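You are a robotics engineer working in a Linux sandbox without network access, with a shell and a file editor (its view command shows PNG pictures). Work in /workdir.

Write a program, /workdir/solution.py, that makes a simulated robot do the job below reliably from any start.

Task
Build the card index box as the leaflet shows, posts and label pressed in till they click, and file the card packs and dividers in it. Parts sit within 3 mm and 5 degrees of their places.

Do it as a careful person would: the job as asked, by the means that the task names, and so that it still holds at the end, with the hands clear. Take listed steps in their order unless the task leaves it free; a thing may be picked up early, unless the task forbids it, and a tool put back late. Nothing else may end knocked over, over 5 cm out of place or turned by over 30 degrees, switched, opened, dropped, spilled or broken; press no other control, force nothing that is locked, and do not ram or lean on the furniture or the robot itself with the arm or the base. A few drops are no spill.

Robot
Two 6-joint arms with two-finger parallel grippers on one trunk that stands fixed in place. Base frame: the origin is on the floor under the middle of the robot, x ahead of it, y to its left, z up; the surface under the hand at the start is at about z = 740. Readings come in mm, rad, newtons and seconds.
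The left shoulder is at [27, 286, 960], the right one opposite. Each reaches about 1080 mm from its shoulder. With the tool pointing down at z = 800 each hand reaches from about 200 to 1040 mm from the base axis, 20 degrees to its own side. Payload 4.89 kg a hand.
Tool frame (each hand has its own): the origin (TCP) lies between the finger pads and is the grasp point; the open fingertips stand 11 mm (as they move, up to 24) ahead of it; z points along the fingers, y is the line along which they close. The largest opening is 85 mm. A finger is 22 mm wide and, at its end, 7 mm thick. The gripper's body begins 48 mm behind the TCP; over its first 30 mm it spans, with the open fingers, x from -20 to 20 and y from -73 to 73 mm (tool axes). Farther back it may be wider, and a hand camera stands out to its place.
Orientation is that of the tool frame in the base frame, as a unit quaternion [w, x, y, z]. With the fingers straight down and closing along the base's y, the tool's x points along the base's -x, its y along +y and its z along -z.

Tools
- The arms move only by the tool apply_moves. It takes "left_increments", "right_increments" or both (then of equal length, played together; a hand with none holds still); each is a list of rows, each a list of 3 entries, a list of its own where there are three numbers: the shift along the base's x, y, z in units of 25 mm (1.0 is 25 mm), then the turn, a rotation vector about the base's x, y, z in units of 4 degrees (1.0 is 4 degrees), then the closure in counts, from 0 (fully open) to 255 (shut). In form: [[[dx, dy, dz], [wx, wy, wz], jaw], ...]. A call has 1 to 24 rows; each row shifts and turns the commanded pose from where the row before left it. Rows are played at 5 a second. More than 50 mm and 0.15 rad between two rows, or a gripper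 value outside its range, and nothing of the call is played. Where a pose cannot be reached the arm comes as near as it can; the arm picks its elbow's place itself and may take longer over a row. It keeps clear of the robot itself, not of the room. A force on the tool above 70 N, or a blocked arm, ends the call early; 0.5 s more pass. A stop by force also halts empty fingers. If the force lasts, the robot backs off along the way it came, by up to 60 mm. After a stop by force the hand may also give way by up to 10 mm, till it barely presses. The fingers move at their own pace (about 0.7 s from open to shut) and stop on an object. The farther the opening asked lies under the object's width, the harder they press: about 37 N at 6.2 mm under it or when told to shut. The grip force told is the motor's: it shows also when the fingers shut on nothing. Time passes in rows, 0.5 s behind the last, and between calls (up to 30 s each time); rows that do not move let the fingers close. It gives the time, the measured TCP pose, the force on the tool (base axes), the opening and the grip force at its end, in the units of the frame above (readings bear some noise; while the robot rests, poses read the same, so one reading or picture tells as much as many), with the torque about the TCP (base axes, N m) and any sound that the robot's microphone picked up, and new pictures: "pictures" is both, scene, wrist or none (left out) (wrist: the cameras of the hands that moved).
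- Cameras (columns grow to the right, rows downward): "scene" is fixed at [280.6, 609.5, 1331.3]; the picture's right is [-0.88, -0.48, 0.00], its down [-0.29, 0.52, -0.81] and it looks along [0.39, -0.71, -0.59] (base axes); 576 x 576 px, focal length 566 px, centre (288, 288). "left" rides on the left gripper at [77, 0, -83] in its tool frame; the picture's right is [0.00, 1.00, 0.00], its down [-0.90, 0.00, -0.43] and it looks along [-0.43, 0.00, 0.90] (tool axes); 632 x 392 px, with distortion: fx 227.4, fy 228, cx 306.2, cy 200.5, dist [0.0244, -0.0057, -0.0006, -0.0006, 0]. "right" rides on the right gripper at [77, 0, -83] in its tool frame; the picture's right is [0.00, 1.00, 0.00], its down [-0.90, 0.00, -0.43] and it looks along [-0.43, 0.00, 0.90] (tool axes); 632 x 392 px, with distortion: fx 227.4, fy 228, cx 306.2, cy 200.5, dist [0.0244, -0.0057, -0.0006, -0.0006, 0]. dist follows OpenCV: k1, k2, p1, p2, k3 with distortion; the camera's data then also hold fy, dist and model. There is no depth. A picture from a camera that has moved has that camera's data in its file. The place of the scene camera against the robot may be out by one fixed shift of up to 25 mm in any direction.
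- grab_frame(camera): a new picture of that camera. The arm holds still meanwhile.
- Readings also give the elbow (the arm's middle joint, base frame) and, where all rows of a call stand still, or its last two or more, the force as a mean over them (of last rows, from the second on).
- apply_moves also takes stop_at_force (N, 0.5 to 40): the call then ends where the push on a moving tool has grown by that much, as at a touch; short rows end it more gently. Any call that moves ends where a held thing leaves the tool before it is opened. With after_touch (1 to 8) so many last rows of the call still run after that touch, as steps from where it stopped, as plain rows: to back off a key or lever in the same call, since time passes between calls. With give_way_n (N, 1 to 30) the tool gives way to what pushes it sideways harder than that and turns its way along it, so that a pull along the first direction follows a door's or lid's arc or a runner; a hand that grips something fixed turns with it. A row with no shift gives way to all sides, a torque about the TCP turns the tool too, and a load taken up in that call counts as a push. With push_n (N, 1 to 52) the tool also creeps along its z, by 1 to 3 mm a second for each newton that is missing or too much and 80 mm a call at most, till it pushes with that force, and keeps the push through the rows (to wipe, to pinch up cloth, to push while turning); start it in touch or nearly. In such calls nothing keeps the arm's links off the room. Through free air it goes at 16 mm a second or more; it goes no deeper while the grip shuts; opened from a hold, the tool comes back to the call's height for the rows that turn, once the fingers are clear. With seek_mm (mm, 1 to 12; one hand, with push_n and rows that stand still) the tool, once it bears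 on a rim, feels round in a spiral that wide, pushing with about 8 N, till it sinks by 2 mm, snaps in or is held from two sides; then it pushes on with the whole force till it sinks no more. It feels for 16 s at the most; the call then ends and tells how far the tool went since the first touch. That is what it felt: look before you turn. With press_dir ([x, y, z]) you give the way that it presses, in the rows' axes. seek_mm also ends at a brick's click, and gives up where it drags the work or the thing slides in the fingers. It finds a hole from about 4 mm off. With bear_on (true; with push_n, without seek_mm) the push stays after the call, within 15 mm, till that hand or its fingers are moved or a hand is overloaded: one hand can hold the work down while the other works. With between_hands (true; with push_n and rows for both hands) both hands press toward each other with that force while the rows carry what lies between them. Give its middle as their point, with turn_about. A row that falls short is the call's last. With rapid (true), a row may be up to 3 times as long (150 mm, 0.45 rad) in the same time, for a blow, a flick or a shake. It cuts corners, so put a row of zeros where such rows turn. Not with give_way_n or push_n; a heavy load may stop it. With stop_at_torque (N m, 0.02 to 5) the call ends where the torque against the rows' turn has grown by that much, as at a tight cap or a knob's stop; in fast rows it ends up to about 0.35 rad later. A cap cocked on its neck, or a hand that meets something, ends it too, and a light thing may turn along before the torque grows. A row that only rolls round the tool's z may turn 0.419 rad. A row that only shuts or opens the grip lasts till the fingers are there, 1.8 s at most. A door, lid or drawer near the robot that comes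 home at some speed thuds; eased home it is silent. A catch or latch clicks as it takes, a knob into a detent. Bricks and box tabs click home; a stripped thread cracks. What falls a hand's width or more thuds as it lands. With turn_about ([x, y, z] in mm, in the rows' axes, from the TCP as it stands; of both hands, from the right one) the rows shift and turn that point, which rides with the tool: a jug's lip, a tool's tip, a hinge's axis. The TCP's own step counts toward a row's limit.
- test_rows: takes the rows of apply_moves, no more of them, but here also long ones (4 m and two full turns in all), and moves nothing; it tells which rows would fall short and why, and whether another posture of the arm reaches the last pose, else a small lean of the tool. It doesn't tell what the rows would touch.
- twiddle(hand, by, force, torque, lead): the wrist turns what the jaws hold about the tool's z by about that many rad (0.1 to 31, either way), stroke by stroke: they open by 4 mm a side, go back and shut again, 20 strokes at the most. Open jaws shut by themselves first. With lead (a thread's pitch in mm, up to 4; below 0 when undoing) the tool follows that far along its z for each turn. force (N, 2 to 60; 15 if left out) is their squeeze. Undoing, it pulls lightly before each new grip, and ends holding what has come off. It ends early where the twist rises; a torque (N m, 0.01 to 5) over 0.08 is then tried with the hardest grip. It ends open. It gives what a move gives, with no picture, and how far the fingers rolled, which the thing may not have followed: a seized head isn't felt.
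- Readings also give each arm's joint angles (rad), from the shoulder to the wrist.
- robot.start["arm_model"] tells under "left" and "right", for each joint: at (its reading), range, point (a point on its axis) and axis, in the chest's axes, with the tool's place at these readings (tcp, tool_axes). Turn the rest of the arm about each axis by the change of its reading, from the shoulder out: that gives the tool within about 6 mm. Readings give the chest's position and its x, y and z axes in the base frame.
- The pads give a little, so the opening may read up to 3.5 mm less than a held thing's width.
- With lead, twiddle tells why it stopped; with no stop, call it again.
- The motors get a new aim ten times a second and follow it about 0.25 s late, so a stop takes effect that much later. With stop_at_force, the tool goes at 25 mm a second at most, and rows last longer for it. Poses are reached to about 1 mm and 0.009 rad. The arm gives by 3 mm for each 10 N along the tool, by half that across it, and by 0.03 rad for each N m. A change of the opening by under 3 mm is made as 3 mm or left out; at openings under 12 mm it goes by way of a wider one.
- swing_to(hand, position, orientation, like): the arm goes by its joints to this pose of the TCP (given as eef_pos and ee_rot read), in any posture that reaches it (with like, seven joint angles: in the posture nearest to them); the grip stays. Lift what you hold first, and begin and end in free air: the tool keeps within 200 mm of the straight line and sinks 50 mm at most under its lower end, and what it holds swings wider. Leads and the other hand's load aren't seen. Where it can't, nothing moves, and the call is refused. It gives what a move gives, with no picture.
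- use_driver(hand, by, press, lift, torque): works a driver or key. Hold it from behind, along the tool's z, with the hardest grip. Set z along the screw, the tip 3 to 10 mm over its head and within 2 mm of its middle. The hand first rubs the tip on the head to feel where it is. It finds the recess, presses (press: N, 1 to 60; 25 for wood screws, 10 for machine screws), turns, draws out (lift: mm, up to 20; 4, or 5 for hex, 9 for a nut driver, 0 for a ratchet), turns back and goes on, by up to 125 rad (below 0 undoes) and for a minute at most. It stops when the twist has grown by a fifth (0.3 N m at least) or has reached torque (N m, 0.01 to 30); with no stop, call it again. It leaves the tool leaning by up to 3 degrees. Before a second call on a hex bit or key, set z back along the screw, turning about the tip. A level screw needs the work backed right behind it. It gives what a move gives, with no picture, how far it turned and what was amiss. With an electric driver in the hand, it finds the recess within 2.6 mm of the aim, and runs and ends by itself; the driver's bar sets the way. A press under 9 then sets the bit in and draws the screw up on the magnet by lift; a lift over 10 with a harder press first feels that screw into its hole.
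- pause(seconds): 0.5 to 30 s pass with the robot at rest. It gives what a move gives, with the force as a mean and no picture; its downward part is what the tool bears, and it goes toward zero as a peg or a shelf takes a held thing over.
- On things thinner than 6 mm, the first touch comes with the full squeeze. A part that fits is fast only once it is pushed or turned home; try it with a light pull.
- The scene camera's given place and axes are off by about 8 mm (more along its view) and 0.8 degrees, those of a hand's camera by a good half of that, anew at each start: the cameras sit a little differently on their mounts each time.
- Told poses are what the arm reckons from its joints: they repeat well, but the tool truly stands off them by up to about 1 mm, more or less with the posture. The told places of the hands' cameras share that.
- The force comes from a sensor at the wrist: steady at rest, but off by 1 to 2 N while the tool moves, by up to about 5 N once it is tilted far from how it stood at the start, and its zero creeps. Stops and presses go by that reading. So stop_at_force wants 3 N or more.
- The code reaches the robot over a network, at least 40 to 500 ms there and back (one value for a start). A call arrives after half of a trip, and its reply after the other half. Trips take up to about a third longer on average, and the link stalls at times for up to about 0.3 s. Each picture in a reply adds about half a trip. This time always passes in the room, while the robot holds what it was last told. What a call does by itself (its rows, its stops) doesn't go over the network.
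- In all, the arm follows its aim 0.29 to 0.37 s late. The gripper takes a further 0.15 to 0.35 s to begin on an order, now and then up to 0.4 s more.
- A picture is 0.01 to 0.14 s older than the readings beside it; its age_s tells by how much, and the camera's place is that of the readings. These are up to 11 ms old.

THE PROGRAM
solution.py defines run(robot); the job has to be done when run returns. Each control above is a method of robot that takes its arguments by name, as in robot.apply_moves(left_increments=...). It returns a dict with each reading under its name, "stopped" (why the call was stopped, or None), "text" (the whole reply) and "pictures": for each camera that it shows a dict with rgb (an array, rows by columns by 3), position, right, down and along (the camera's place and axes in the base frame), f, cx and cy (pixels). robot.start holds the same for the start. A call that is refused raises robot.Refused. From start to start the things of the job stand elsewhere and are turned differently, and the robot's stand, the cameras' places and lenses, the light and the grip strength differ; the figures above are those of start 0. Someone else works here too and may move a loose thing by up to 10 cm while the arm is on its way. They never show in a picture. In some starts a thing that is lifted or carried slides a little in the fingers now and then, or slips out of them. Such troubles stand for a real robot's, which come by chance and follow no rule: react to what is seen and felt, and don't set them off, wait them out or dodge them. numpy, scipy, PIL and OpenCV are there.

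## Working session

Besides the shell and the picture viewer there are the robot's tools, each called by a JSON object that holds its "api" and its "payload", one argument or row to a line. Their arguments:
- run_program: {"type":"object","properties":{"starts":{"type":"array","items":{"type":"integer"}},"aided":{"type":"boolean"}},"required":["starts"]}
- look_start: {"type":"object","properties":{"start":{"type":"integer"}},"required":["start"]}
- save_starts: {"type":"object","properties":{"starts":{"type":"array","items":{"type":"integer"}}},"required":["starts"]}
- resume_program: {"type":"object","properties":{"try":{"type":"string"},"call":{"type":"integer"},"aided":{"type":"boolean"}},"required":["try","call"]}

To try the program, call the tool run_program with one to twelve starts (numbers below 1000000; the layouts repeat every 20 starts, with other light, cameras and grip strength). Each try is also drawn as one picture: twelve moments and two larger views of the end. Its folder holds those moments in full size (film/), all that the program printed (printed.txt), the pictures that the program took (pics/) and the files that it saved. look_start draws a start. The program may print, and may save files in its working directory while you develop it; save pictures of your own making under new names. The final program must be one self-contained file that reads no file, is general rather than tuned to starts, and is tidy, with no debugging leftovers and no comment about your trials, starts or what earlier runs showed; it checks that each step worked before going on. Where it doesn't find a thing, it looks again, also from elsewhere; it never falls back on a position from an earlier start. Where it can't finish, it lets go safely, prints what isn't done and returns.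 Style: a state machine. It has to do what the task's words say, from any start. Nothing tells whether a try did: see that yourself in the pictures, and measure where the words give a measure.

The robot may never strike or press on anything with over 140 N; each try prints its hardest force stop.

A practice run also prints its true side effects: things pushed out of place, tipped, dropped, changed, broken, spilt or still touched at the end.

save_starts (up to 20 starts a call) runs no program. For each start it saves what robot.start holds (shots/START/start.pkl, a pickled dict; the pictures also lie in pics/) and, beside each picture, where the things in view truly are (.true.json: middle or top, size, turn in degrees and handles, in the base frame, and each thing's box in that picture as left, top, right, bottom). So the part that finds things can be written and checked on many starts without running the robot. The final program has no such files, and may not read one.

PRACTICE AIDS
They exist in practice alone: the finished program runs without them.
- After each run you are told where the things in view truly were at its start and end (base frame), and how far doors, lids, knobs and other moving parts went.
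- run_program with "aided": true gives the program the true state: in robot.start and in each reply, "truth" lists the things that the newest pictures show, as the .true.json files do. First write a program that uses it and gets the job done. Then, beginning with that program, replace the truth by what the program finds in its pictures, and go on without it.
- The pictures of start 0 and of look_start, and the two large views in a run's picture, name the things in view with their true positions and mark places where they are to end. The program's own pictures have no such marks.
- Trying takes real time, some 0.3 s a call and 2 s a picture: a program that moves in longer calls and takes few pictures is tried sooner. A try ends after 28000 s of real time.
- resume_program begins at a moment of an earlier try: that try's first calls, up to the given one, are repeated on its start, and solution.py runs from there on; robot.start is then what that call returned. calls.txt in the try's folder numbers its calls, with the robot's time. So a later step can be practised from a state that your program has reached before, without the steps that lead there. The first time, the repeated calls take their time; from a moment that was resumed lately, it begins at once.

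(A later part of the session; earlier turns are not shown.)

```bash
cd /workdir; cat src/0_header.py src/a_geometry.py src/d_kit.py src/e_hand.py
```

```text
"""Builds the card index box, and files the card packs and dividers in it.

The leaflet's order is kept: the four posts, the label holder, the long and the short panels, and
then, from the back to the front, each card pack with the divider before it.  The right hand
fetches from the card rack, the left hand from the panel rack.

The job is a state machine (class Job).  Each part goes through

    FIND - GRASP - CARRY - GAUGE - ALIGN - INSERT - (FEEL) - SEAT - RELEASE - (PRESS) - CHECK

A part that is not where it should be, or that leaves the fingers, goes through

    LOST - LOCATE - (DRAG) - PICK_UP - SHOW - (HAND_OVER) - CARRY

Things are found by fitting the edges of their shapes to the pictures of the hand cameras, which
are first calibrated on the box's base.  Heights and seats are checked by touch, and posts and
label by their click.
"""

import copy
import math
from collections import Counter
from dataclasses import dataclass
from enum import Enum, auto
from itertools import product

import cv2
import numpy as np
from scipy.ndimage import gaussian_filter1d, maximum_filter, maximum_filter1d
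from scipy.optimize import least_squares
from scipy.spatial.transform import Rotation
from scipy.stats import qmc

# --------------------------------------------------------------------------
# Poses: 4 x 4 matrices, in millimetres and radians
# --------------------------------------------------------------------------

DEG = math.pi / 180
EX, EY, EZ = np.eye(3)
DOWN = np.diag([-1.0, 1.0, -1.0, 1.0])  # fingers down, hand camera on the robot's side


def shift(x=0.0, y=0.0, z=0.0):
    pose = np.eye(4)
    pose[:3, 3] = x, y, z
    return pose


def turn(x=0.0, y=0.0, z=0.0):
    pose = np.eye(4)
    pose[:3, :3] = Rotation.from_rotvec([x, y, z]).as_matrix()
    return pose


def from_vector(vector):
    return shift(*vector[:3]) @ turn(*vector[3:])


def to_vector(pose):
    return np.r_[pose[:3, 3], Rotation.from_matrix(pose[:3, :3]).as_rotvec()]


def inverse(pose):
    result = np.eye(4)
    result[:3, :3] = pose[:3, :3].T
    result[:3, 3] = -pose[:3, :3].T @ pose[:3, 3]
    return result


def transform(pose, points):
    return np.asarray(points, float) @ pose[:3, :3].T + pose[:3, 3]


def heading(pose):
    return math.atan2(pose[1, 0], pose[0, 0])


def levelled(pose, z):
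    """The pose set upright at height z."""
    return shift(pose[0, 3], pose[1, 3], z) @ turn(z=heading(pose))


def length(vector):
    return float(np.linalg.norm(vector))


def unit(vectors):
    vectors = np.asarray(vectors, float)
    return vectors / np.maximum(np.linalg.norm(vectors, axis=-1, keepdims=True), 1e-9)


# --------------------------------------------------------------------------
# The kit, and the steps of the leaflet
# --------------------------------------------------------------------------

TABLE = 740.0

# Chroma of each colour, against that of the table.
PAINT = {"base": (0.21, -0.11), "post": (0.31, -0.45), "label": (0.2, -0.75), "panel": (0.08, -0.16),
         "green pack": (-0.24, -0.31), "blue pack": (-0.21, 0.23), "pink pack": (0.34, 0.12),
         "green divider": (-0.72, -0.46), "blue divider": (-0.35, 0.65), "red divider": (0.8, 0.0)}


@dataclass(frozen=True)
class Kind:
    """How the parts of one kind are handled."""
    side: str  # the hand that fetches them
    depth: float  # how far the fingertips reach below the top
    opening: float  # of the fingers on the way to the part
    entry: float  # height over the seat at which the part meets what guides it
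    push: float  # N with which it is slid in
    slack: tuple  # by how much its slot in the rack is longer and wider
    sway: float  # how far it may lean in a slot
    lean: float = 0.0  # it goes in leaning forward, which leaves room for the finger behind it
    pitch: float = 0.0  # it goes in with one corner first
    clicks: bool = False


POST = Kind("right", 22, 32, 8, 6, (1.5, 1.5), 0.01, clicks=True)
LABEL = Kind("right", 14, 22, 8, 6, (1.5, 1.0), 0.03, clicks=True)
PANEL = Kind("left", 17, 20, 60, 4, (2.0, 0.6), 0.05)
PACK = Kind("right", 12, 36, 4, 5, (2.0, 2.0), 0.005, lean=6.5 * DEG)
DIVIDER = Kind("left", 14, 28, 8, 4, (2.0, 0.6), 0.05, pitch=5 * DEG)


class Part(Body):
    """A part, with its slot in a rack and its seat in the base."""

    def __init__(self, name, kind, shape, paint, rack, slot, seat, grip_x=0.0):
        super().__init__(name, shape, np.array(PAINT[paint]), rack, shift(*slot, RACK_FLOOR))
        self.kind, self.rack, self.slot, self.seat, self.grip_x = kind, rack, self.local, seat, grip_x
        self.is_handed = kind is DIVIDER and grip_x != 0  # its tab tells its front from its back
        self.done = False
        self.last_seen = None  # its pose before it was lost

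    def lose(self):
        if self.known:
            self.last_seen = self.pose
        self.parent, self.local, self.done = None, None, False

    def grips(self):
        """The tool in the part's frame, for the two ways round to hold it from above by its faces."""
        height = self.shape.size[2] - self.kind.depth + fingertip_reach(self.shape.size[1])
        return [shift(self.grip_x, 0, height) @ turn(z=yaw) @ DOWN for yaw in (0, math.pi)]


class Kit:
    def __init__(self):
        self.base = Body("base", base_shape(), np.array(PAINT["base"]))
        self.card_rack = Body("card rack", None)
        self.panel_rack = Body("panel rack", None)
        self.parts = [*self.posts(), self.label(), *self.panels(), *self.cards()]
        for rack, height in ((self.card_rack, 14), (self.panel_rack, 18)):
            rack.shape = rack_shape(height, self.on(rack))
        self.holders = [self.base, self.card_rack, self.panel_rack]
        self.bodies = [*self.holders, *self.parts]
        self.back = None  # the x at which the leaflet stands

    def posts(self):
        corners = [(x, y) for y in (POST_BACK, POST_FRONT) for x in (-POST_X, POST_X)]
        for number, (slot_x, (x, y)) in enumerate(zip((-66, -22, 22, 66), corners), 1):
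            yield Part(f"post {number}", POST, post_shape(), "post", self.card_rack, (slot_x, -60),
                       shift(x, y, SOCKET_FLOOR))

    def label(self):
        return Part("label holder", LABEL, label_shape(), "label", self.card_rack, (0, -118),
                    shift(0, LABEL_Y, SOCKET_FLOOR))

    def panels(self):
        middle = (POST_FRONT + POST_BACK) / 2
        for name, span, slot_y, seat in (("back", 141, -126, shift(0, POST_BACK, BASE_TOP)),
                                         ("front", 141, -42, shift(0, POST_FRONT, BASE_TOP)),
                                         ("left", 115, -84, shift(-POST_X, middle, BASE_TOP) @ turn(z=90 * DEG)),
                                         ("right", 115, 0, shift(POST_X, middle, BASE_TOP) @ turn(z=-90 * DEG))):
            yield Part(f"{name} panel", PANEL, panel_shape(span), "panel", self.panel_rack,
                       (0, slot_y), seat)

    def cards(self):
        """From the back to the front: a pack, then the divider before it."""
        for row, (pack, divider) in enumerate((("green", "green"), ("blue", "blue"), ("pink", "red"))):
            pack, divider, tab = f"{pack} pack", f"{divider} divider", 42 * (1 - row)
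            yield Part(pack, PACK, pack_shape(), pack, self.card_rack, (0, 2 + 56 * row),
                       shift(0, BAY_Y[row], BAY_FLOOR), grip_x=42 if row == 2 else 0)
            yield Part(divider, DIVIDER, divider_shape(tab), divider, self.panel_rack, (0, 126 - 42 * row),
                       shift(0, SLIT_Y[row], SOCKET_FLOOR), grip_x=tab)

    def on(self, holder):
        return [part for part in self.parts if part.parent is holder]

    def others(self, part):
        return [other for other in self.parts if other.known and other is not part]


# --------------------------------------------------------------------------
# The hands
# --------------------------------------------------------------------------

FAST, CAREFUL, GENTLE = 40.0, 12.0, 0.7  # mm for each row
ROW_TURN = 0.12  # rad for each row
SIDE_STIFFNESS = 6.7  # N for each mm that the arm gives across the tool
JAW_GAPS, JAW_COUNTS = (0, 2.8, 8.4, 18.5, 28.3, 45.1, 65.2, 85.1), (255, 245, 230, 200, 170, 120, 60, 0)
WIDEST = 85.0
FULL_SQUEEZE = 8.0  # mm under a thing's width

ARM_AXIS = (60.0, 420.0, 960.0)  # where the left arm swivels, at the height of its shoulder
WRIST_BEHIND, WRIST_ASIDE, WRIST_LINK, ARM_REACH = 242.0, 134.0, 100.0, 810.0
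ROLL_LIMIT = 170 * DEG

TRAVEL_HEIGHT = 975.0  # of the TCP: whatever it holds clears all things on the table
PARKING = (600.0, 420.0, 1120.0)
CLEAR_SIGHT = 12 * DEG  # the camera's free line of sight, from the tool's z toward the fingers


class Trouble(Exception):
    """The job cannot go on."""


class Slipped(Exception):
    """The part has left the fingers of either hand."""


def camera_pose(picture):
    pose = shift(*picture["position"])
    pose[:3, :3] = Rotation.from_matrix(np.c_[picture["right"], picture["down"], picture["along"]]).as_matrix()
    return pose


def narrowest(width):
    """The least opening that the fingers read while they hold a thing of this width."""
    return max(width - 3.5, width / 2)


class Hand:
    """One arm with its gripper and its camera."""

    def __init__(self, robot, side, kit):
        self.robot, self.side, self.kit = robot, side, kit
        self.sign = 1 if side == "left" else -1
        self.clicked = False
        self.holding = 0.0  # the width of what the fingers hold
        self.take(robot.start)
        self.aim, self.jaw = self.pose, 0
        self.told_mount = self.mount = inverse(self.pose) @ camera_pose(robot.start["pictures"][side])
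        self.white = np.zeros(2)

    def take(self, reply):
        w, x, y, z = reply[f"{self.side}_ee_rot"]
        self.pose = shift(*reply[f"{self.side}_eef_pos"])
        self.pose[:3, :3] = Rotation.from_quat([x, y, z, w]).as_matrix()
        self.force = np.array(reply.get(f"{self.side}_mean force", reply[f"{self.side}_wrist_force"]), float)
        self.gap, self.squeeze = reply[f"{self.side}_finger_gap"], reply[f"{self.side}_gripper_force"]
        self.reply = reply
        self.clicked |= "snap" in reply.get("heard", "")

    # ---- what the arm can reach

    def wrist(self, pose):
        """Where the wrist is from the arm's axis, and the level direction in which the arm stretches."""
        wrist = transform(pose, [0, 0, -WRIST_BEHIND]) - np.multiply(ARM_AXIS, [1, self.sign, 1])
        swivel = self.sign * math.asin(min(WRIST_ASIDE / length(wrist[:2]), 1))
        return wrist, unit(turn(z=swivel)[:3, :2] @ wrist[:2])

    def overreach(self, pose):
        """How far a tool pose has to move toward the arm's axis to be within reach."""
        wrist, outward = self.wrist(pose)
        link = WRIST_LINK * unit([-pose[2, 2], pose[:3, 2] @ outward])
        farthest = math.hypot(math.sqrt(max(ARM_REACH ** 2 - (wrist[2] - link[1]) ** 2, 0)) + link[0], WRIST_ASIDE)
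        return unit([*wrist[:2], 0]) * min(farthest - length(wrist[:2]), 0)

    def roll(self, pose):
        """The angle of the last joint."""
        unrolled = np.cross(np.cross(EZ, self.wrist(pose)[1]), pose[:3, 2])
        return math.atan2(-unrolled @ pose[:3, 1], unrolled @ pose[:3, 0])

    def reaches(self, pose):
        return abs(self.roll(pose)) < ROLL_LIMIT and not self.overreach(pose).any()

    # ---- moving

    def rows_to(self, target, speed):
        """Rows from the aim to the target: in a straight line, as far as that is within reach."""
        start, rows = self.aim, []
        step = target[:3, 3] - start[:3, 3]
        spin = Rotation.from_matrix(target[:3, :3] @ start[:3, :3].T).as_rotvec()
        count = max(1, math.ceil(length(step) / speed), math.ceil(length(spin) / ROW_TURN))
        for share in np.arange(1, count + 1) / count:
            pose = turn(*spin * share) @ start
            pose[:3, 3] = start[:3, 3] + step * share
            pose[:3, 3] += self.overreach(pose)
            stride = pose[:3, 3] - self.aim[:3, 3]
            parts = max(1, math.ceil(length(stride) / 48))
            rows += [[(stride / parts / 25).tolist(), (spin / count / parts / (4 * DEG)).tolist(), self.jaw]] * parts
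            self.aim = pose
        return rows

    def still(self, count):
        return [[[0, 0, 0], [0, 0, 0], self.jaw]] * count

    def play(self, rows, **options):
        """Plays rows, and tells whether they ran to their end."""
        for first in range(0, len(rows), 24):
            self.take(self.robot.apply_moves(**{f"{self.side}_increments": rows[first:first + 24]}, **options))
            stopped = self.reply["stopped"] or "out of reach" * ("out of reach" in self.reply["text"])
            if stopped or "push_n" in options:
                self.aim = self.pose
            if "left the tool" in stopped or (self.holding and self.gap < narrowest(self.holding)):
                self.holding = 0.0
                raise Slipped
            if stopped:
                return False
        return True

    def move(self, *targets, speed=FAST, **options):
        return self.play([row for target in targets for row in self.rows_to(target, speed)], **options)

    def home_in(self, target, speed):
        """Moves to the target, and makes up for what the arm falls short of it."""
        self.move(target, speed=speed)
        for _ in range(3):
            error = target[:3, 3] - self.pose[:3, 3]
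            if np.all(np.abs(error @ target[:3, :3]) < (1.2, 0.5, 0.7)):
                break
            self.move(shift(*error) @ self.aim, speed=speed)

    def travel(self, target, height=TRAVEL_HEIGHT):
        """Up, across and down, with the last joint turning the way that is free."""
        start, end = (shift(z=max(height - pose[2, 3], 0)) @ pose for pose in (self.aim, target))
        middle = shift(*(start[:3, 3] + end[:3, 3]) / 2) @ DOWN
        middle = middle @ turn(z=(self.roll(start) + self.roll(end)) / 2 - self.roll(middle))
        step = to_vector(inverse(self.aim) @ target)
        way = [start, middle, end] if height and (length(step[:2]) > 20 or length(step[3:]) > 0.2) else []
        if not self.move(*way, target):
            raise Trouble(f"the {self.side} arm was stopped on its way")

    def load(self):
        """The weight on the hand, at rest."""
        self.play(self.still(3))
        return -self.force[2]

    def park(self):
        self.travel(shift(PARKING[0], PARKING[1] * self.sign, PARKING[2]) @ DOWN)

    # ---- gripping

    def set_opening(self, gap):
        self.jaw = int(round(np.interp(gap, JAW_GAPS, JAW_COUNTS)))

    def open_to(self, gap):
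        self.holding = 0.0
        self.set_opening(gap)
        self.play(self.still(4))

    def close_on(self, width):
        """Closes the fingers with their full force, and tells whether they hold something of this width."""
        self.open_to(max(width - FULL_SQUEEZE, 0))
        if narrowest(width) < self.gap < width + 1.5:
            self.holding = self.gap
        return bool(self.holding)

    def let_go(self):
        """Opens the fingers a little if they press on anything, and draws them back."""
        if self.holding or self.squeeze > 1:
            self.open_to(self.gap + 12)
        self.move(self.aim @ shift(z=-50), speed=CAREFUL)

    # ---- looking

    def facing(self, point, distance, tool):
        """The tool pose, turned like `tool`, from which the camera has a free sight of a point."""
        sight = self.mount[:3, 3] + distance * np.array([-math.sin(CLEAR_SIGHT), 0, math.cos(CLEAR_SIGHT)])
        return shift(*(point - transform(tool, sight))) @ tool

    def look(self):
        self.play(self.still(1), pictures="wrist")
        picture = self.reply["pictures"][self.side]
        self.aim = self.pose = camera_pose(picture) @ inverse(self.told_mount)
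        return View(picture, self.pose, self.mount, self.gap, self.white, self.kit.bodies)
```

```bash
cd /workdir; cat src/b_shapes.py; cat dev/hook.py; cat dev/lib.py
```

```text
# --------------------------------------------------------------------------
# Shapes of the kit.  Each has its origin in the middle of its foot, x along
# its length, y from front to back and z up.
# --------------------------------------------------------------------------

class Shape:
    """The edges that a camera can see of a thing, and the boxes that hide others."""

    def __init__(self, size, spacing, line=None):
        self.size = np.array(size, float)
        self.line = line  # the height of a faint line on its faces, which tells its top from its foot
        self.spacing = spacing
        self.boxes = []
        self.rows = []

    def edge(self, a, b, face1, face2, dark=(0, 0, 0), marked=False):
        """Samples along an edge between two faces.  `dark` points to its darker side;
        a marked edge shows even where it is no outline."""
        a, b = np.array(a, float), np.array(b, float)
        span = length(b - a)
        margin = min(1.0, span / 4)
        count = max(2, round((span - 2 * margin) / self.spacing))
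        for at in margin + (span - 2 * margin) * (np.arange(count) + 0.5) / count:
            self.rows.append(np.r_[a + (b - a) * at / span, (b - a) / span, face1, face2, dark, marked])

    def box(self, low, high):
        self.boxes.append((np.array(low, float), np.array(high, float)))

    def prism(self, outline, axis, low, high, dark=False):
        """The edges of an anticlockwise outline drawn out along z (axis 2) or y (axis 1)."""
        plane = np.array([EX, EY if axis == 2 else EZ])
        along = np.eye(3)[axis]
        outline = np.array(outline, float)
        sides = np.roll(outline, -1, 0) - outline
        normals = np.c_[sides[:, 1], -sides[:, 0]] / np.linalg.norm(sides, axis=1)[:, None]
        for i, (corner, side, normal) in enumerate(zip(outline @ plane, sides @ plane, normals @ plane)):
            for level, cap in ((low, -along), (high, along)):
                start = corner + level * along
                self.edge(start, start + side, cap, normal, -(cap + normal) * dark)
            before = normals[i - 1] @ plane
            if before @ side < 0:
                self.edge(corner + low * along, corner + high * along, before, normal, -(before + normal) * dark)

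    def block(self, dark=False):
        x, y, z = self.size
        self.box((-x / 2, -y / 2, 0), (x / 2, y / 2, z))
        self.prism(rectangle(0, 0, x, y), 2, 0, z, dark)

    def hole(self, x, y, width, depth, marked=True):
        corners = np.c_[rectangle(x, y, width, depth), np.full(4, self.size[2])]
        for a, b in zip(corners, np.roll(corners, -1, 0)):
            if length(b - a) > 3:
                inward = np.cross(EZ, b - a) / length(b - a)
                self.edge(a, b, EZ, EZ, inward, marked)

    def distance(self, points):
        """How far the points are from the shape; below zero inside it."""
        beyond = np.array([np.maximum(low - points, points - high) for low, high in self.boxes])
        return (np.linalg.norm(np.maximum(beyond, 0), axis=-1) + np.minimum(beyond.max(-1), 0)).min(0)

    def done(self):
        rows = np.array(self.rows)
        self.points, self.tangents, self.face1, self.face2, self.dark = np.split(rows[:, :15], 5, axis=1)
        self.marked = rows[:, 15] > 0
        self.core = np.r_[self.size[:2], self.boxes[0][1][2]]  # its size without a tab
        self.middle = EZ * self.core[2] / 2
        self.inner = self.middle + self.core * 0.8 * (qmc.Sobol(3, seed=0).random(64) - 0.5)
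        return self


def rectangle(x, y, width, depth):
    return np.array([[-1, -1], [1, -1], [1, 1], [-1, 1]]) * [width / 2, depth / 2] + [x, y]


BASE_TOP = 16.0
RACK_FLOOR, SOCKET_FLOOR, BAY_FLOOR = 6.0, 8.0, 12.0  # heights at which the parts stand
POST_X, POST_FRONT, POST_BACK = 75.0, -54.6, 69.6
LABEL_Y = -74.7
SLIT_Y = (29.5, -6.6, -42.6)
SLIT_PLAY = 0.4  # on each side of a divider
BAY_Y = (47.5, 11.4, -24.6)
TAB_FOOT = 80.0
BAND_WIDTH = 26.0


def base_shape():
    shape = Shape((178, 167, BASE_TOP), 2.5)
    shape.block(dark=True)
    for x in (-POST_X, POST_X):
        for y in (POST_FRONT, POST_BACK):
            shape.hole(x, y, 16.3, 16.3)
    shape.hole(0, LABEL_Y, 50.3, 5.3)
    for slit, bay in zip(SLIT_Y, BAY_Y):
        shape.hole(0, slit, 128.4, 2.4)
        shape.hole(0, bay, 129, 24, marked=False)
    return shape.done()


def rack_shape(height, parts):
    shape = Shape((170, 290, height), 3)
    shape.block(dark=True)
    for part in parts:
        shape.hole(*part.slot[:2, 3], *(part.shape.size[:2] + part.kind.slack))
    return shape.done()


def post_shape():
    shape = Shape((16, 16, 68), 1.5)
    side = np.array([[-8, -8], [-1.85, -8], [-1.85, -4], [1.85, -4], [1.85, -8]])
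    quarter = np.array([[0, 1], [-1, 0]])
    outline = np.vstack([side @ np.linalg.matrix_power(quarter, i) for i in range(4)])
    shape.prism(outline, 2, 0, 68)
    shape.box((-4, -4, 0), (4, 4, 68))
    for corner in rectangle(0, 0, 2, 2):
        low, high = np.sort([corner * 1.85, corner * 8], axis=0)
        shape.box((*low, 0), (*high, 68))
    return shape.done()


def label_shape():
    shape = Shape((50, 5, 34), 1.5)
    shape.block()
    for side in (-1, 1):
        card = np.insert(rectangle(0, 20.5, 43, 22), 1, 2.5 * side, axis=1)
        for a, b in zip(card, np.roll(card, -1, 0)):
            shape.edge(a, b, EY * side, EY * side, unit(np.cross(EY, b - a)), marked=True)
    return shape.done()


def panel_shape(span):
    shape = Shape((span, 3, 58), 2.5, line=52)
    shape.block()
    return shape.done()


def divider_shape(tab):
    shape = Shape((127, 2, 98), 2.5)
    outline = [(-63.5, 0), (63.5, 0), (63.5, TAB_FOOT), (tab + 21.5, TAB_FOOT), (tab + 18.5, 98),
               (tab - 18.5, 98), (tab - 21.5, TAB_FOOT), (-63.5, TAB_FOOT)]
    shape.prism([p for p, q in zip(outline, outline[1:] + outline[:1]) if p != q], 1, -1, 1)
    shape.box((-63.5, -1, 0), (63.5, 1, TAB_FOOT))
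    shape.box((tab - 18.5, -1, TAB_FOOT), (tab + 18.5, 1, 98))
    return shape.done()


def pack_shape():
    shape = Shape((127, 22, 76), 3, line=7)
    shape.block()
    for x in (-BAND_WIDTH / 2, BAND_WIDTH / 2):
        shape.edge((x, -11, 76), (x, 11, 76), EZ, EZ, marked=True)
        for side in (-1, 1):
            shape.edge((x, 11 * side, 0), (x, 11 * side, 76), EY * side, EY * side, marked=True)
    return shape.done()


def fingertip_reach(gap):
    """How far the fingertips stand ahead of the TCP at this opening."""
    return math.sqrt(57.15 ** 2 - (gap / 2 - 6) ** 2) - 33.0


def pads_shape(gap):
    """The outlines of the fingers' inner faces, in the tool's frame."""
    shape, tip = Shape((22, gap, 37), 1.0), fingertip_reach(gap)
    for side in (-1, 1):
        corner = (-11, side * gap / 2, tip)
        shape.edge(corner, corner + 22 * EX, -side * EY, EZ)
        shape.edge(corner, corner - 30 * EZ, -side * EY, -EX)
    shape.box((0, 0, 0), (0, 0, 0))
    return shape.done()


def gripper_shape(gap):
    """What a gripper hides, in the tool's frame."""
    shape, tip = Shape((42, 140, 110), 1.0), fingertip_reach(gap)
    shape.box((-21, -70, -110), (21, 70, -36))
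    for side in (-1, 1):
        for x, near, far, top, bottom in ((11, 0, 7, -38, 0), (10, 7, 14, -38, -4), (18, 1, 22, -60, -37),
                                          (15, 14, 42, -75, -40), (15, 30, 62, -110, -58)):
            low, high = sorted((side * (gap / 2 + near), side * (gap / 2 + far)))
            shape.box((-x, low, tip + top), (x, high, tip + bottom))
    return shape


class Body:
    """A thing of the job.  Its pose is kept in the frame of what holds it: a rack, the
    base, a hand, or nothing (the room)."""

    def __init__(self, name, shape, paint=None, parent=None, local=None):
        self.name, self.shape, self.paint, self.parent, self.local = name, shape, paint, parent, local

    @property
    def known(self):
        return self.local is not None and (not isinstance(self.parent, Body) or self.parent.known)

    @property
    def pose(self):
        return self.local if self.parent is None else self.parent.pose @ self.local

    def attach(self, parent, pose):
        self.parent = parent
        self.local = pose if parent is None else inverse(parent.pose) @ pose




# ======================= development hooks =======================
import pickle as _pk, time as _tm
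np.set_printoptions(precision=2, suppress=True, linewidth=220)
_LOG = []; _N = [0]; _J = [None]; _T0 = _tm.process_time()
_QUIET = []; _MUTE = []; _TX = []; _CAP = 1100
def _p(*a):
    _QUIET.append(' '.join(str(x) for x in a))
def _snap(kit):
    return {b.name: (getattr(b.parent, 'name', getattr(b.parent, 'side', None)), None if b.local is None else b.local.copy()) for b in kit.bodies}
def _v(T):
    v = to_vector(T); return np.r_[v[:3], v[3:] / DEG]
_fit0 = fit
def fit(view, bodies, moved, sigma, *a, **k):
    before = moved.local
    s = _fit0(view, bodies, moved, sigma, *a, **k)
    if not _MUTE: _p('      fit', moved.name, len(bodies), 'sup %.2f' % s, _v(inverse(before) @ moved.local))
    if _LOG: _LOG[-1]['after'] = _snap(_J[0].kit)
    return s
_solve0 = solve_mount
def solve_mount(*a):
    r = _solve0(*a); _p('      mount', _v(inverse(a[1]) @ r[0]), 'z %.1f misfit %.2f' % (r[1][2, 3], r[2])); return r
_look0 = Hand.look
def _look(self, *a, **k):
    v = _look0(self, *a, **k)
    pic = {k: x for k, x in self.reply['pictures'][self.side].items() if k != 'rgb'}
    _LOG.append(dict(hands={s: h.pose for s, h in _J[0].hands.items()}, call=_N[0], side=self.side, pic=pic, tool=v.tool, mount=self.mount, gap=v.gap, white=v.white, before=_snap(self.kit),
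                     after=_snap(self.kit), truth=self.reply.get('truth'), state=getattr(_J[0], '_state', ''), last=getattr(_J[0].part, 'last_seen', None), part=getattr(_J[0].part, 'name', None)))
    _p('    look', len(_LOG) - 1)
    return v
Hand.look = _look
class _Robot:
    def __init__(s, r): s._r = r; s.start = r.start; s.Refused = r.Refused
    def __getattr__(s, n):
        f = getattr(s._r, n)
        def g(**k):
            if _N[0] >= _CAP: raise RuntimeError('development cap on calls')
            r = f(**k); _N[0] += 1
            for h in ('left', 'right'):
                if h + '_increments' in k:
                    H = _J[0].hands[h]; P = np.array(r[h + '_eef_pos'])
                    snd = {a: b for a, b in r.items() if not a.startswith(('left', 'right', 'chest')) and a not in ('text', 'stopped', 'truth', 'pictures', 'time_s')}; _TX.append((_N[0], r['text']))
                    _p('   #%d t%.0f' % (_N[0], r['time_s']), h[0], len(k[h + '_increments']), {a: b for a, b in k.items() if 'incr' not in a and a != 'pictures'} or '',
                       P, 'e', P - H.aim[:3, 3], 'F', np.array(r[h + '_wrist_force']), 'T', np.array(r[h + '_ft_torque']), 'gap', r[h + '_finger_gap'], r[h + '_gripper_force'], (r['stopped'] or '').replace('the force on the tool changed by as much as was asked', 'touch')[:60], snd or '')
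            return r
        return g
def _wrap(name):
    f = getattr(Job, name)
    def g(self):
        _p(name.upper(), getattr(self.part, 'name', ''), '@%d' % _N[0]); self._state = name; _STATES.append((_N[0], name, _save(self)))
        if _RESUME and name == 'calibrate': return _restore(self)
        r = f(self)
        if self.part is not None and self.part.known and self.base.known and name in ('align', 'press', 'check', 'release'):
            _p('  -> off seat', _v(inverse(self.base.pose @ self.part.seat) @ self.part.pose))
        if name in ('find', 'carry', 'align', 'check', 'locate', 'show') and _LOG and _LOG[-1]['truth'] and self.part.known:
            _p('  -> truth', _truth(self.part), 'base', _truth(self.base))
        return r
    setattr(Job, name, g)
def _truth(b):
    c = transform(b.pose, [0, 0, b.shape.size[2] / 2])
    T = [t for t in _LOG[-1]['truth'] if sorted(t.get('size', [])) == sorted(b.shape.size.tolist())]
    if not T: return None
    t = min(T, key=lambda t: length(t['centre'] - c))
    return np.round(np.r_[(t['centre'] - c) @ b.pose[:3, :3], (t['yaw'] - heading(b.pose) / DEG + 90) % 180 - 90, t['tilt']], 1)
for _s in State:
    if hasattr(Job, _s.name.lower()): _wrap(_s.name.lower())
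_STATES = []; _RESUME = None
def _save(j):
    return dict(kit=_snap(j.kit), back=j.kit.back, parts={p.name: (p.done, p.last_seen) for p in j.kit.parts},
        hands={s: {k: v for k, v in vars(h).items() if k not in ('robot', 'kit', 'reply')} for s, h in j.hands.items()},
        hand=getattr(j.hand, 'side', None), part=getattr(j.part, 'name', None), grip=j.grip, held=j.held, tried=list(j.tried),
        spare=j.spare and dict(vars(j.spare)), shaken=[p.name for p in j.shaken], dropped=list(_DROPPED))
_DROPPED = []
def _restore(j):
    n, name, d = [e for e in _pk.load(open('/workdir/runs/%s/states.pkl' % _RESUME[0], 'rb')) if e[0] == _RESUME[1]][0]
    names = {b.name: b for b in j.kit.bodies}; names.update(j.hands)
    for k, (p, loc) in d['kit'].items(): names[k].parent, names[k].local = names.get(p), loc
    for k, v in d['parts'].items(): names[k].done, names[k].last_seen = v
    for s, v in d['hands'].items(): vars(j.hands[s]).update(v)
    j.kit.back, j.hand, j.part, j.grip, j.held, j.tried = d['back'], names[d['hand']], names[d['part']], d['grip'], d['held'], d['tried']
    j.spare = d['spare'] and Grip(**d['spare']); j.shaken = [names[k] for k in d['shaken']]; _DROPPED[:] = d['dropped']
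    _N[0] = n
    return State[(_RESUME[2] if len(_RESUME) > 2 else name).upper()]
def run(robot):
    r = _Robot(robot)
    if _RESUME: r.start = _pk.load(open('/workdir/runs/%s/start.pkl' % _RESUME[0], 'rb'))
    _pk.dump({**r.start, 'pictures': {c: {k: v for k, v in p.items() if k != 'rgb'} for c, p in r.start['pictures'].items()}}, open('start.pkl', 'wb'))
    job = _J[0] = Job(r)
    try:
        _DEV(job) if '_DEV' in globals() else job.run()
    finally:
        _pk.dump(_STATES, open('states.pkl', 'wb')); _pk.dump(_LOG, open('log.pkl', 'wb')); open('trace.txt', 'w').write('\n'.join(_QUIET) + '\n')
        open('texts.txt', 'w').write('\n'.join('#%d\n%s' % t for t in _TX))
        print('cpu %.0f s, %d calls, %d looks' % (_tm.process_time() - _T0, _N[0], len(_LOG)))

_h0 = Job.height_over_seat
def _h(self):
    L = self.leading_point(); v = _v(inverse(self.base.pose @ self.part.seat @ L) @ self.part.pose @ L)
    line = '    at %s' % v
    if _QUIET[-1] != line: _p(line)
    return _h0(self)
Job.height_over_seat = _h

_l0 = lean_of
def lean_of(view, d):
    r = _l0(view, d); _LOG[-1]['after'] = _snap(_J[0].kit)
    _p('    lean', d.name, '%.2f' % (r / DEG), 'sup %.2f' % support([view], [d]), _truth(d) if _LOG[-1]['truth'] else '')
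    return r
_s0 = stands_in_place
def stands_in_place(view, part):
    r = _s0(view, part); _p('    present', part.name, _J[0]._state, r, '%.2f %.2f' % (support([view], [part]), view.paint_share(part)))
    return r

_loc0 = locate_in
def locate_in(views, kit, part):
    _MUTE.append(1)
    try: r = _loc0(views, kit, part)
    finally: _MUTE.clear()
    _LOG[-1]['after'] = _snap(_J[0].kit)
    _p('    located', r and (transform(part.pose, part.shape.middle), part.pose[2, :3], 'sup %.2f' % support(views, [part])))
    return r
_plan0 = plan_grip
def plan_grip(hand, taker, part, *a):
    G = _plan0(hand, taker, part, *a)
    if G is None: _p('    plan none'); return G
    T = part.pose @ G.tool; B = hand_boxes(G.width, G.opening)
    _p('    plan', 'USE' if G.fit_for_use else 'w%d' % G.width, 'o%d d%d' % (G.opening, G.depth), 'tip', np.round(transform(G.tool, [0, 0, fingertip_reach(G.width)])), 'tilt %.0f' % (math.acos(min(1, -T[2, 2])) / DEG),
       'clr %.1f %.1f' % (clearance(T[None], B, floors(hand.kit))[0], clearance(T[None], B, things(hand.kit, part))[0]), 'at', T[:3, 3])
    return G

_fih0 = find_in_hand
def find_in_hand(views, part, hand):
    b = part.local; _MUTE.append(1)
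    try: r = _fih0(views, part, hand)
    finally: _MUTE.clear()
    P = shift(z=fingertip_reach(hand.gap) - 5)
    _p('    in hand', r, 'sup %.2f' % support(views, [part]), _v(inverse(P) @ part.local @ inverse(b) @ P)); return r
import sys,pickle,time,types,glob,numpy as np
sys.path.insert(0,'/workdir/dev'); from draw import *
np.set_printoptions(precision=2,suppress=True,linewidth=200)
S=types.ModuleType('S'); sys.modules['S']=S
exec(compile(''.join(open(f).read() for f in sorted(glob.glob('/workdir/src/[a-y]_*.py'))),'S','exec'),S.__dict__)
globals().update({k:v for k,v in S.__dict__.items() if k[0]!='_'})
def tool(r,h):
    q=r[h+'_ee_rot']; T=shift(*r[h+'_eef_pos']); T[:3,:3]=Rotation.from_quat([*q[1:],q[0]]).as_matrix(); return T
def mount(r,h):
    p=r['pictures'][h]; T=shift(*p['position']); T[:3,:3]=Rotation.from_matrix(np.array([p['right'],p['down'],p['along']]).T).as_matrix(); return inverse(tool(r,h))@T
class Log:
    def __init__(s,run):
        s.run=run if run.startswith('/') else '/workdir/runs/'+run; s.L=pickle.load(open(s.run+'/log.pkl','rb')); s.kit=Kit()
        s.files=[f for f in sorted(glob.glob(s.run+'/pics/*.png'),key=lambda f:int(f.split('/')[-1].split('_')[0])) if not f.split('/')[-1].startswith('000_')]
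    def view(s,i,when='after'):
        e=s.L[i]; K=s.kit; names={b.name:b for b in K.bodies}
        hand=types.SimpleNamespace(pose=e['tool'],side=e['side'])
        for n,(p,loc) in e[when].items():
            b=names[n]; b.parent=None if p is None else names.get(p,hand if p==e['side'] or 'hands' not in e else types.SimpleNamespace(pose=e['hands'].get(p))); b.local=loc
        pic=dict(e['pic']); pic['rgb']=cv2.imread(s.files[i])[:,:,::-1]
        s.n=names; s.e=e
        return View(pic,e['tool'],e['mount'],e['gap'],e['white'],K.bodies)
    def show(s,i,Z=2,crop=None,when='after',only=None):
        v=s.view(i,when); im=overlay(S,v,[b for b in s.kit.bodies if only is None or any(o in b.name for o in only)],Z,crop)
        im=np.ascontiguousarray(im); cv2.putText(im,'%d %s'%(i,s.e['part']),(5,20),0,.7,(255,255,0),2); return im
def restore(run,call,state=None):
    E=[e for e in pickle.load(open('/workdir/runs/%s/states.pkl'%run,'rb')) if e[0]==call and state in (None,e[1])][-1]; d=E[2]
    K=Kit(); H={}
    for s in ('left','right'):
        h=Hand.__new__(Hand); vars(h).update(d['hands'][s]); h.kit=K; H[s]=h
    names={b.name:b for b in K.bodies}; names.update(H)
    for k,(p,loc) in d['kit'].items(): names[k].parent,names[k].local=names.get(p),loc
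    for k,v in d['parts'].items(): names[k].done,names[k].last_seen=v
    K.back=d['back']; a=H[d['hand']]; b=H['left' if a.side=='right' else 'right']
    return K,a,b,names[d['part']],d
def why(K,a,b,part,n=6):
    rows=[]
    for grips in ways_to_hold(part):
        grips=[q for q in grips if (part.pose@q.tool)[2,2]<-math.cos(STEEPEST)]
        if not grips: continue
        T=part.pose@np.array([q.tool for q in grips]); B=hand_boxes(grips[0].width,grips[0].opening)
        own=clearance(T,B,[(part.pose,x) for x in part.shape.boxes]); fl=clearance(T,B,floors(K))
        names=['leaflet']+[o.name for o in K.parts if o.known and o is not part for _ in o.shape.boxes]
        th=np.array([clearance(T,B,[o]) for o in things(K,part)])
        for i,q in enumerate(grips):
            if own[i]>0: rows.append((min(fl[i],th[:,i].min()),fl[i],th[:,i].min(),names[th[:,i].argmin()],q))
    rows.sort(key=lambda r:-r[0]); k=0
    for r in rows:
        q=r[4]; re=a.reaches(part.pose@q.tool); m=meeting(a,b,part,q) is not None
        if k<n or (m and re): print('   fl %.1f th %.1f %s'%r[1:4],'w%d o%d d%d'%(q.width,q.opening,q.depth),np.round(transform(q.tool,[0,0,fingertip_reach(q.width)])),q.tool[:3,2],'roll %.0f'%(a.roll(part.pose@q.tool)/DEG),'reach',re,'meet',m)
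        k+=1
        if m and re and k>n: break
```

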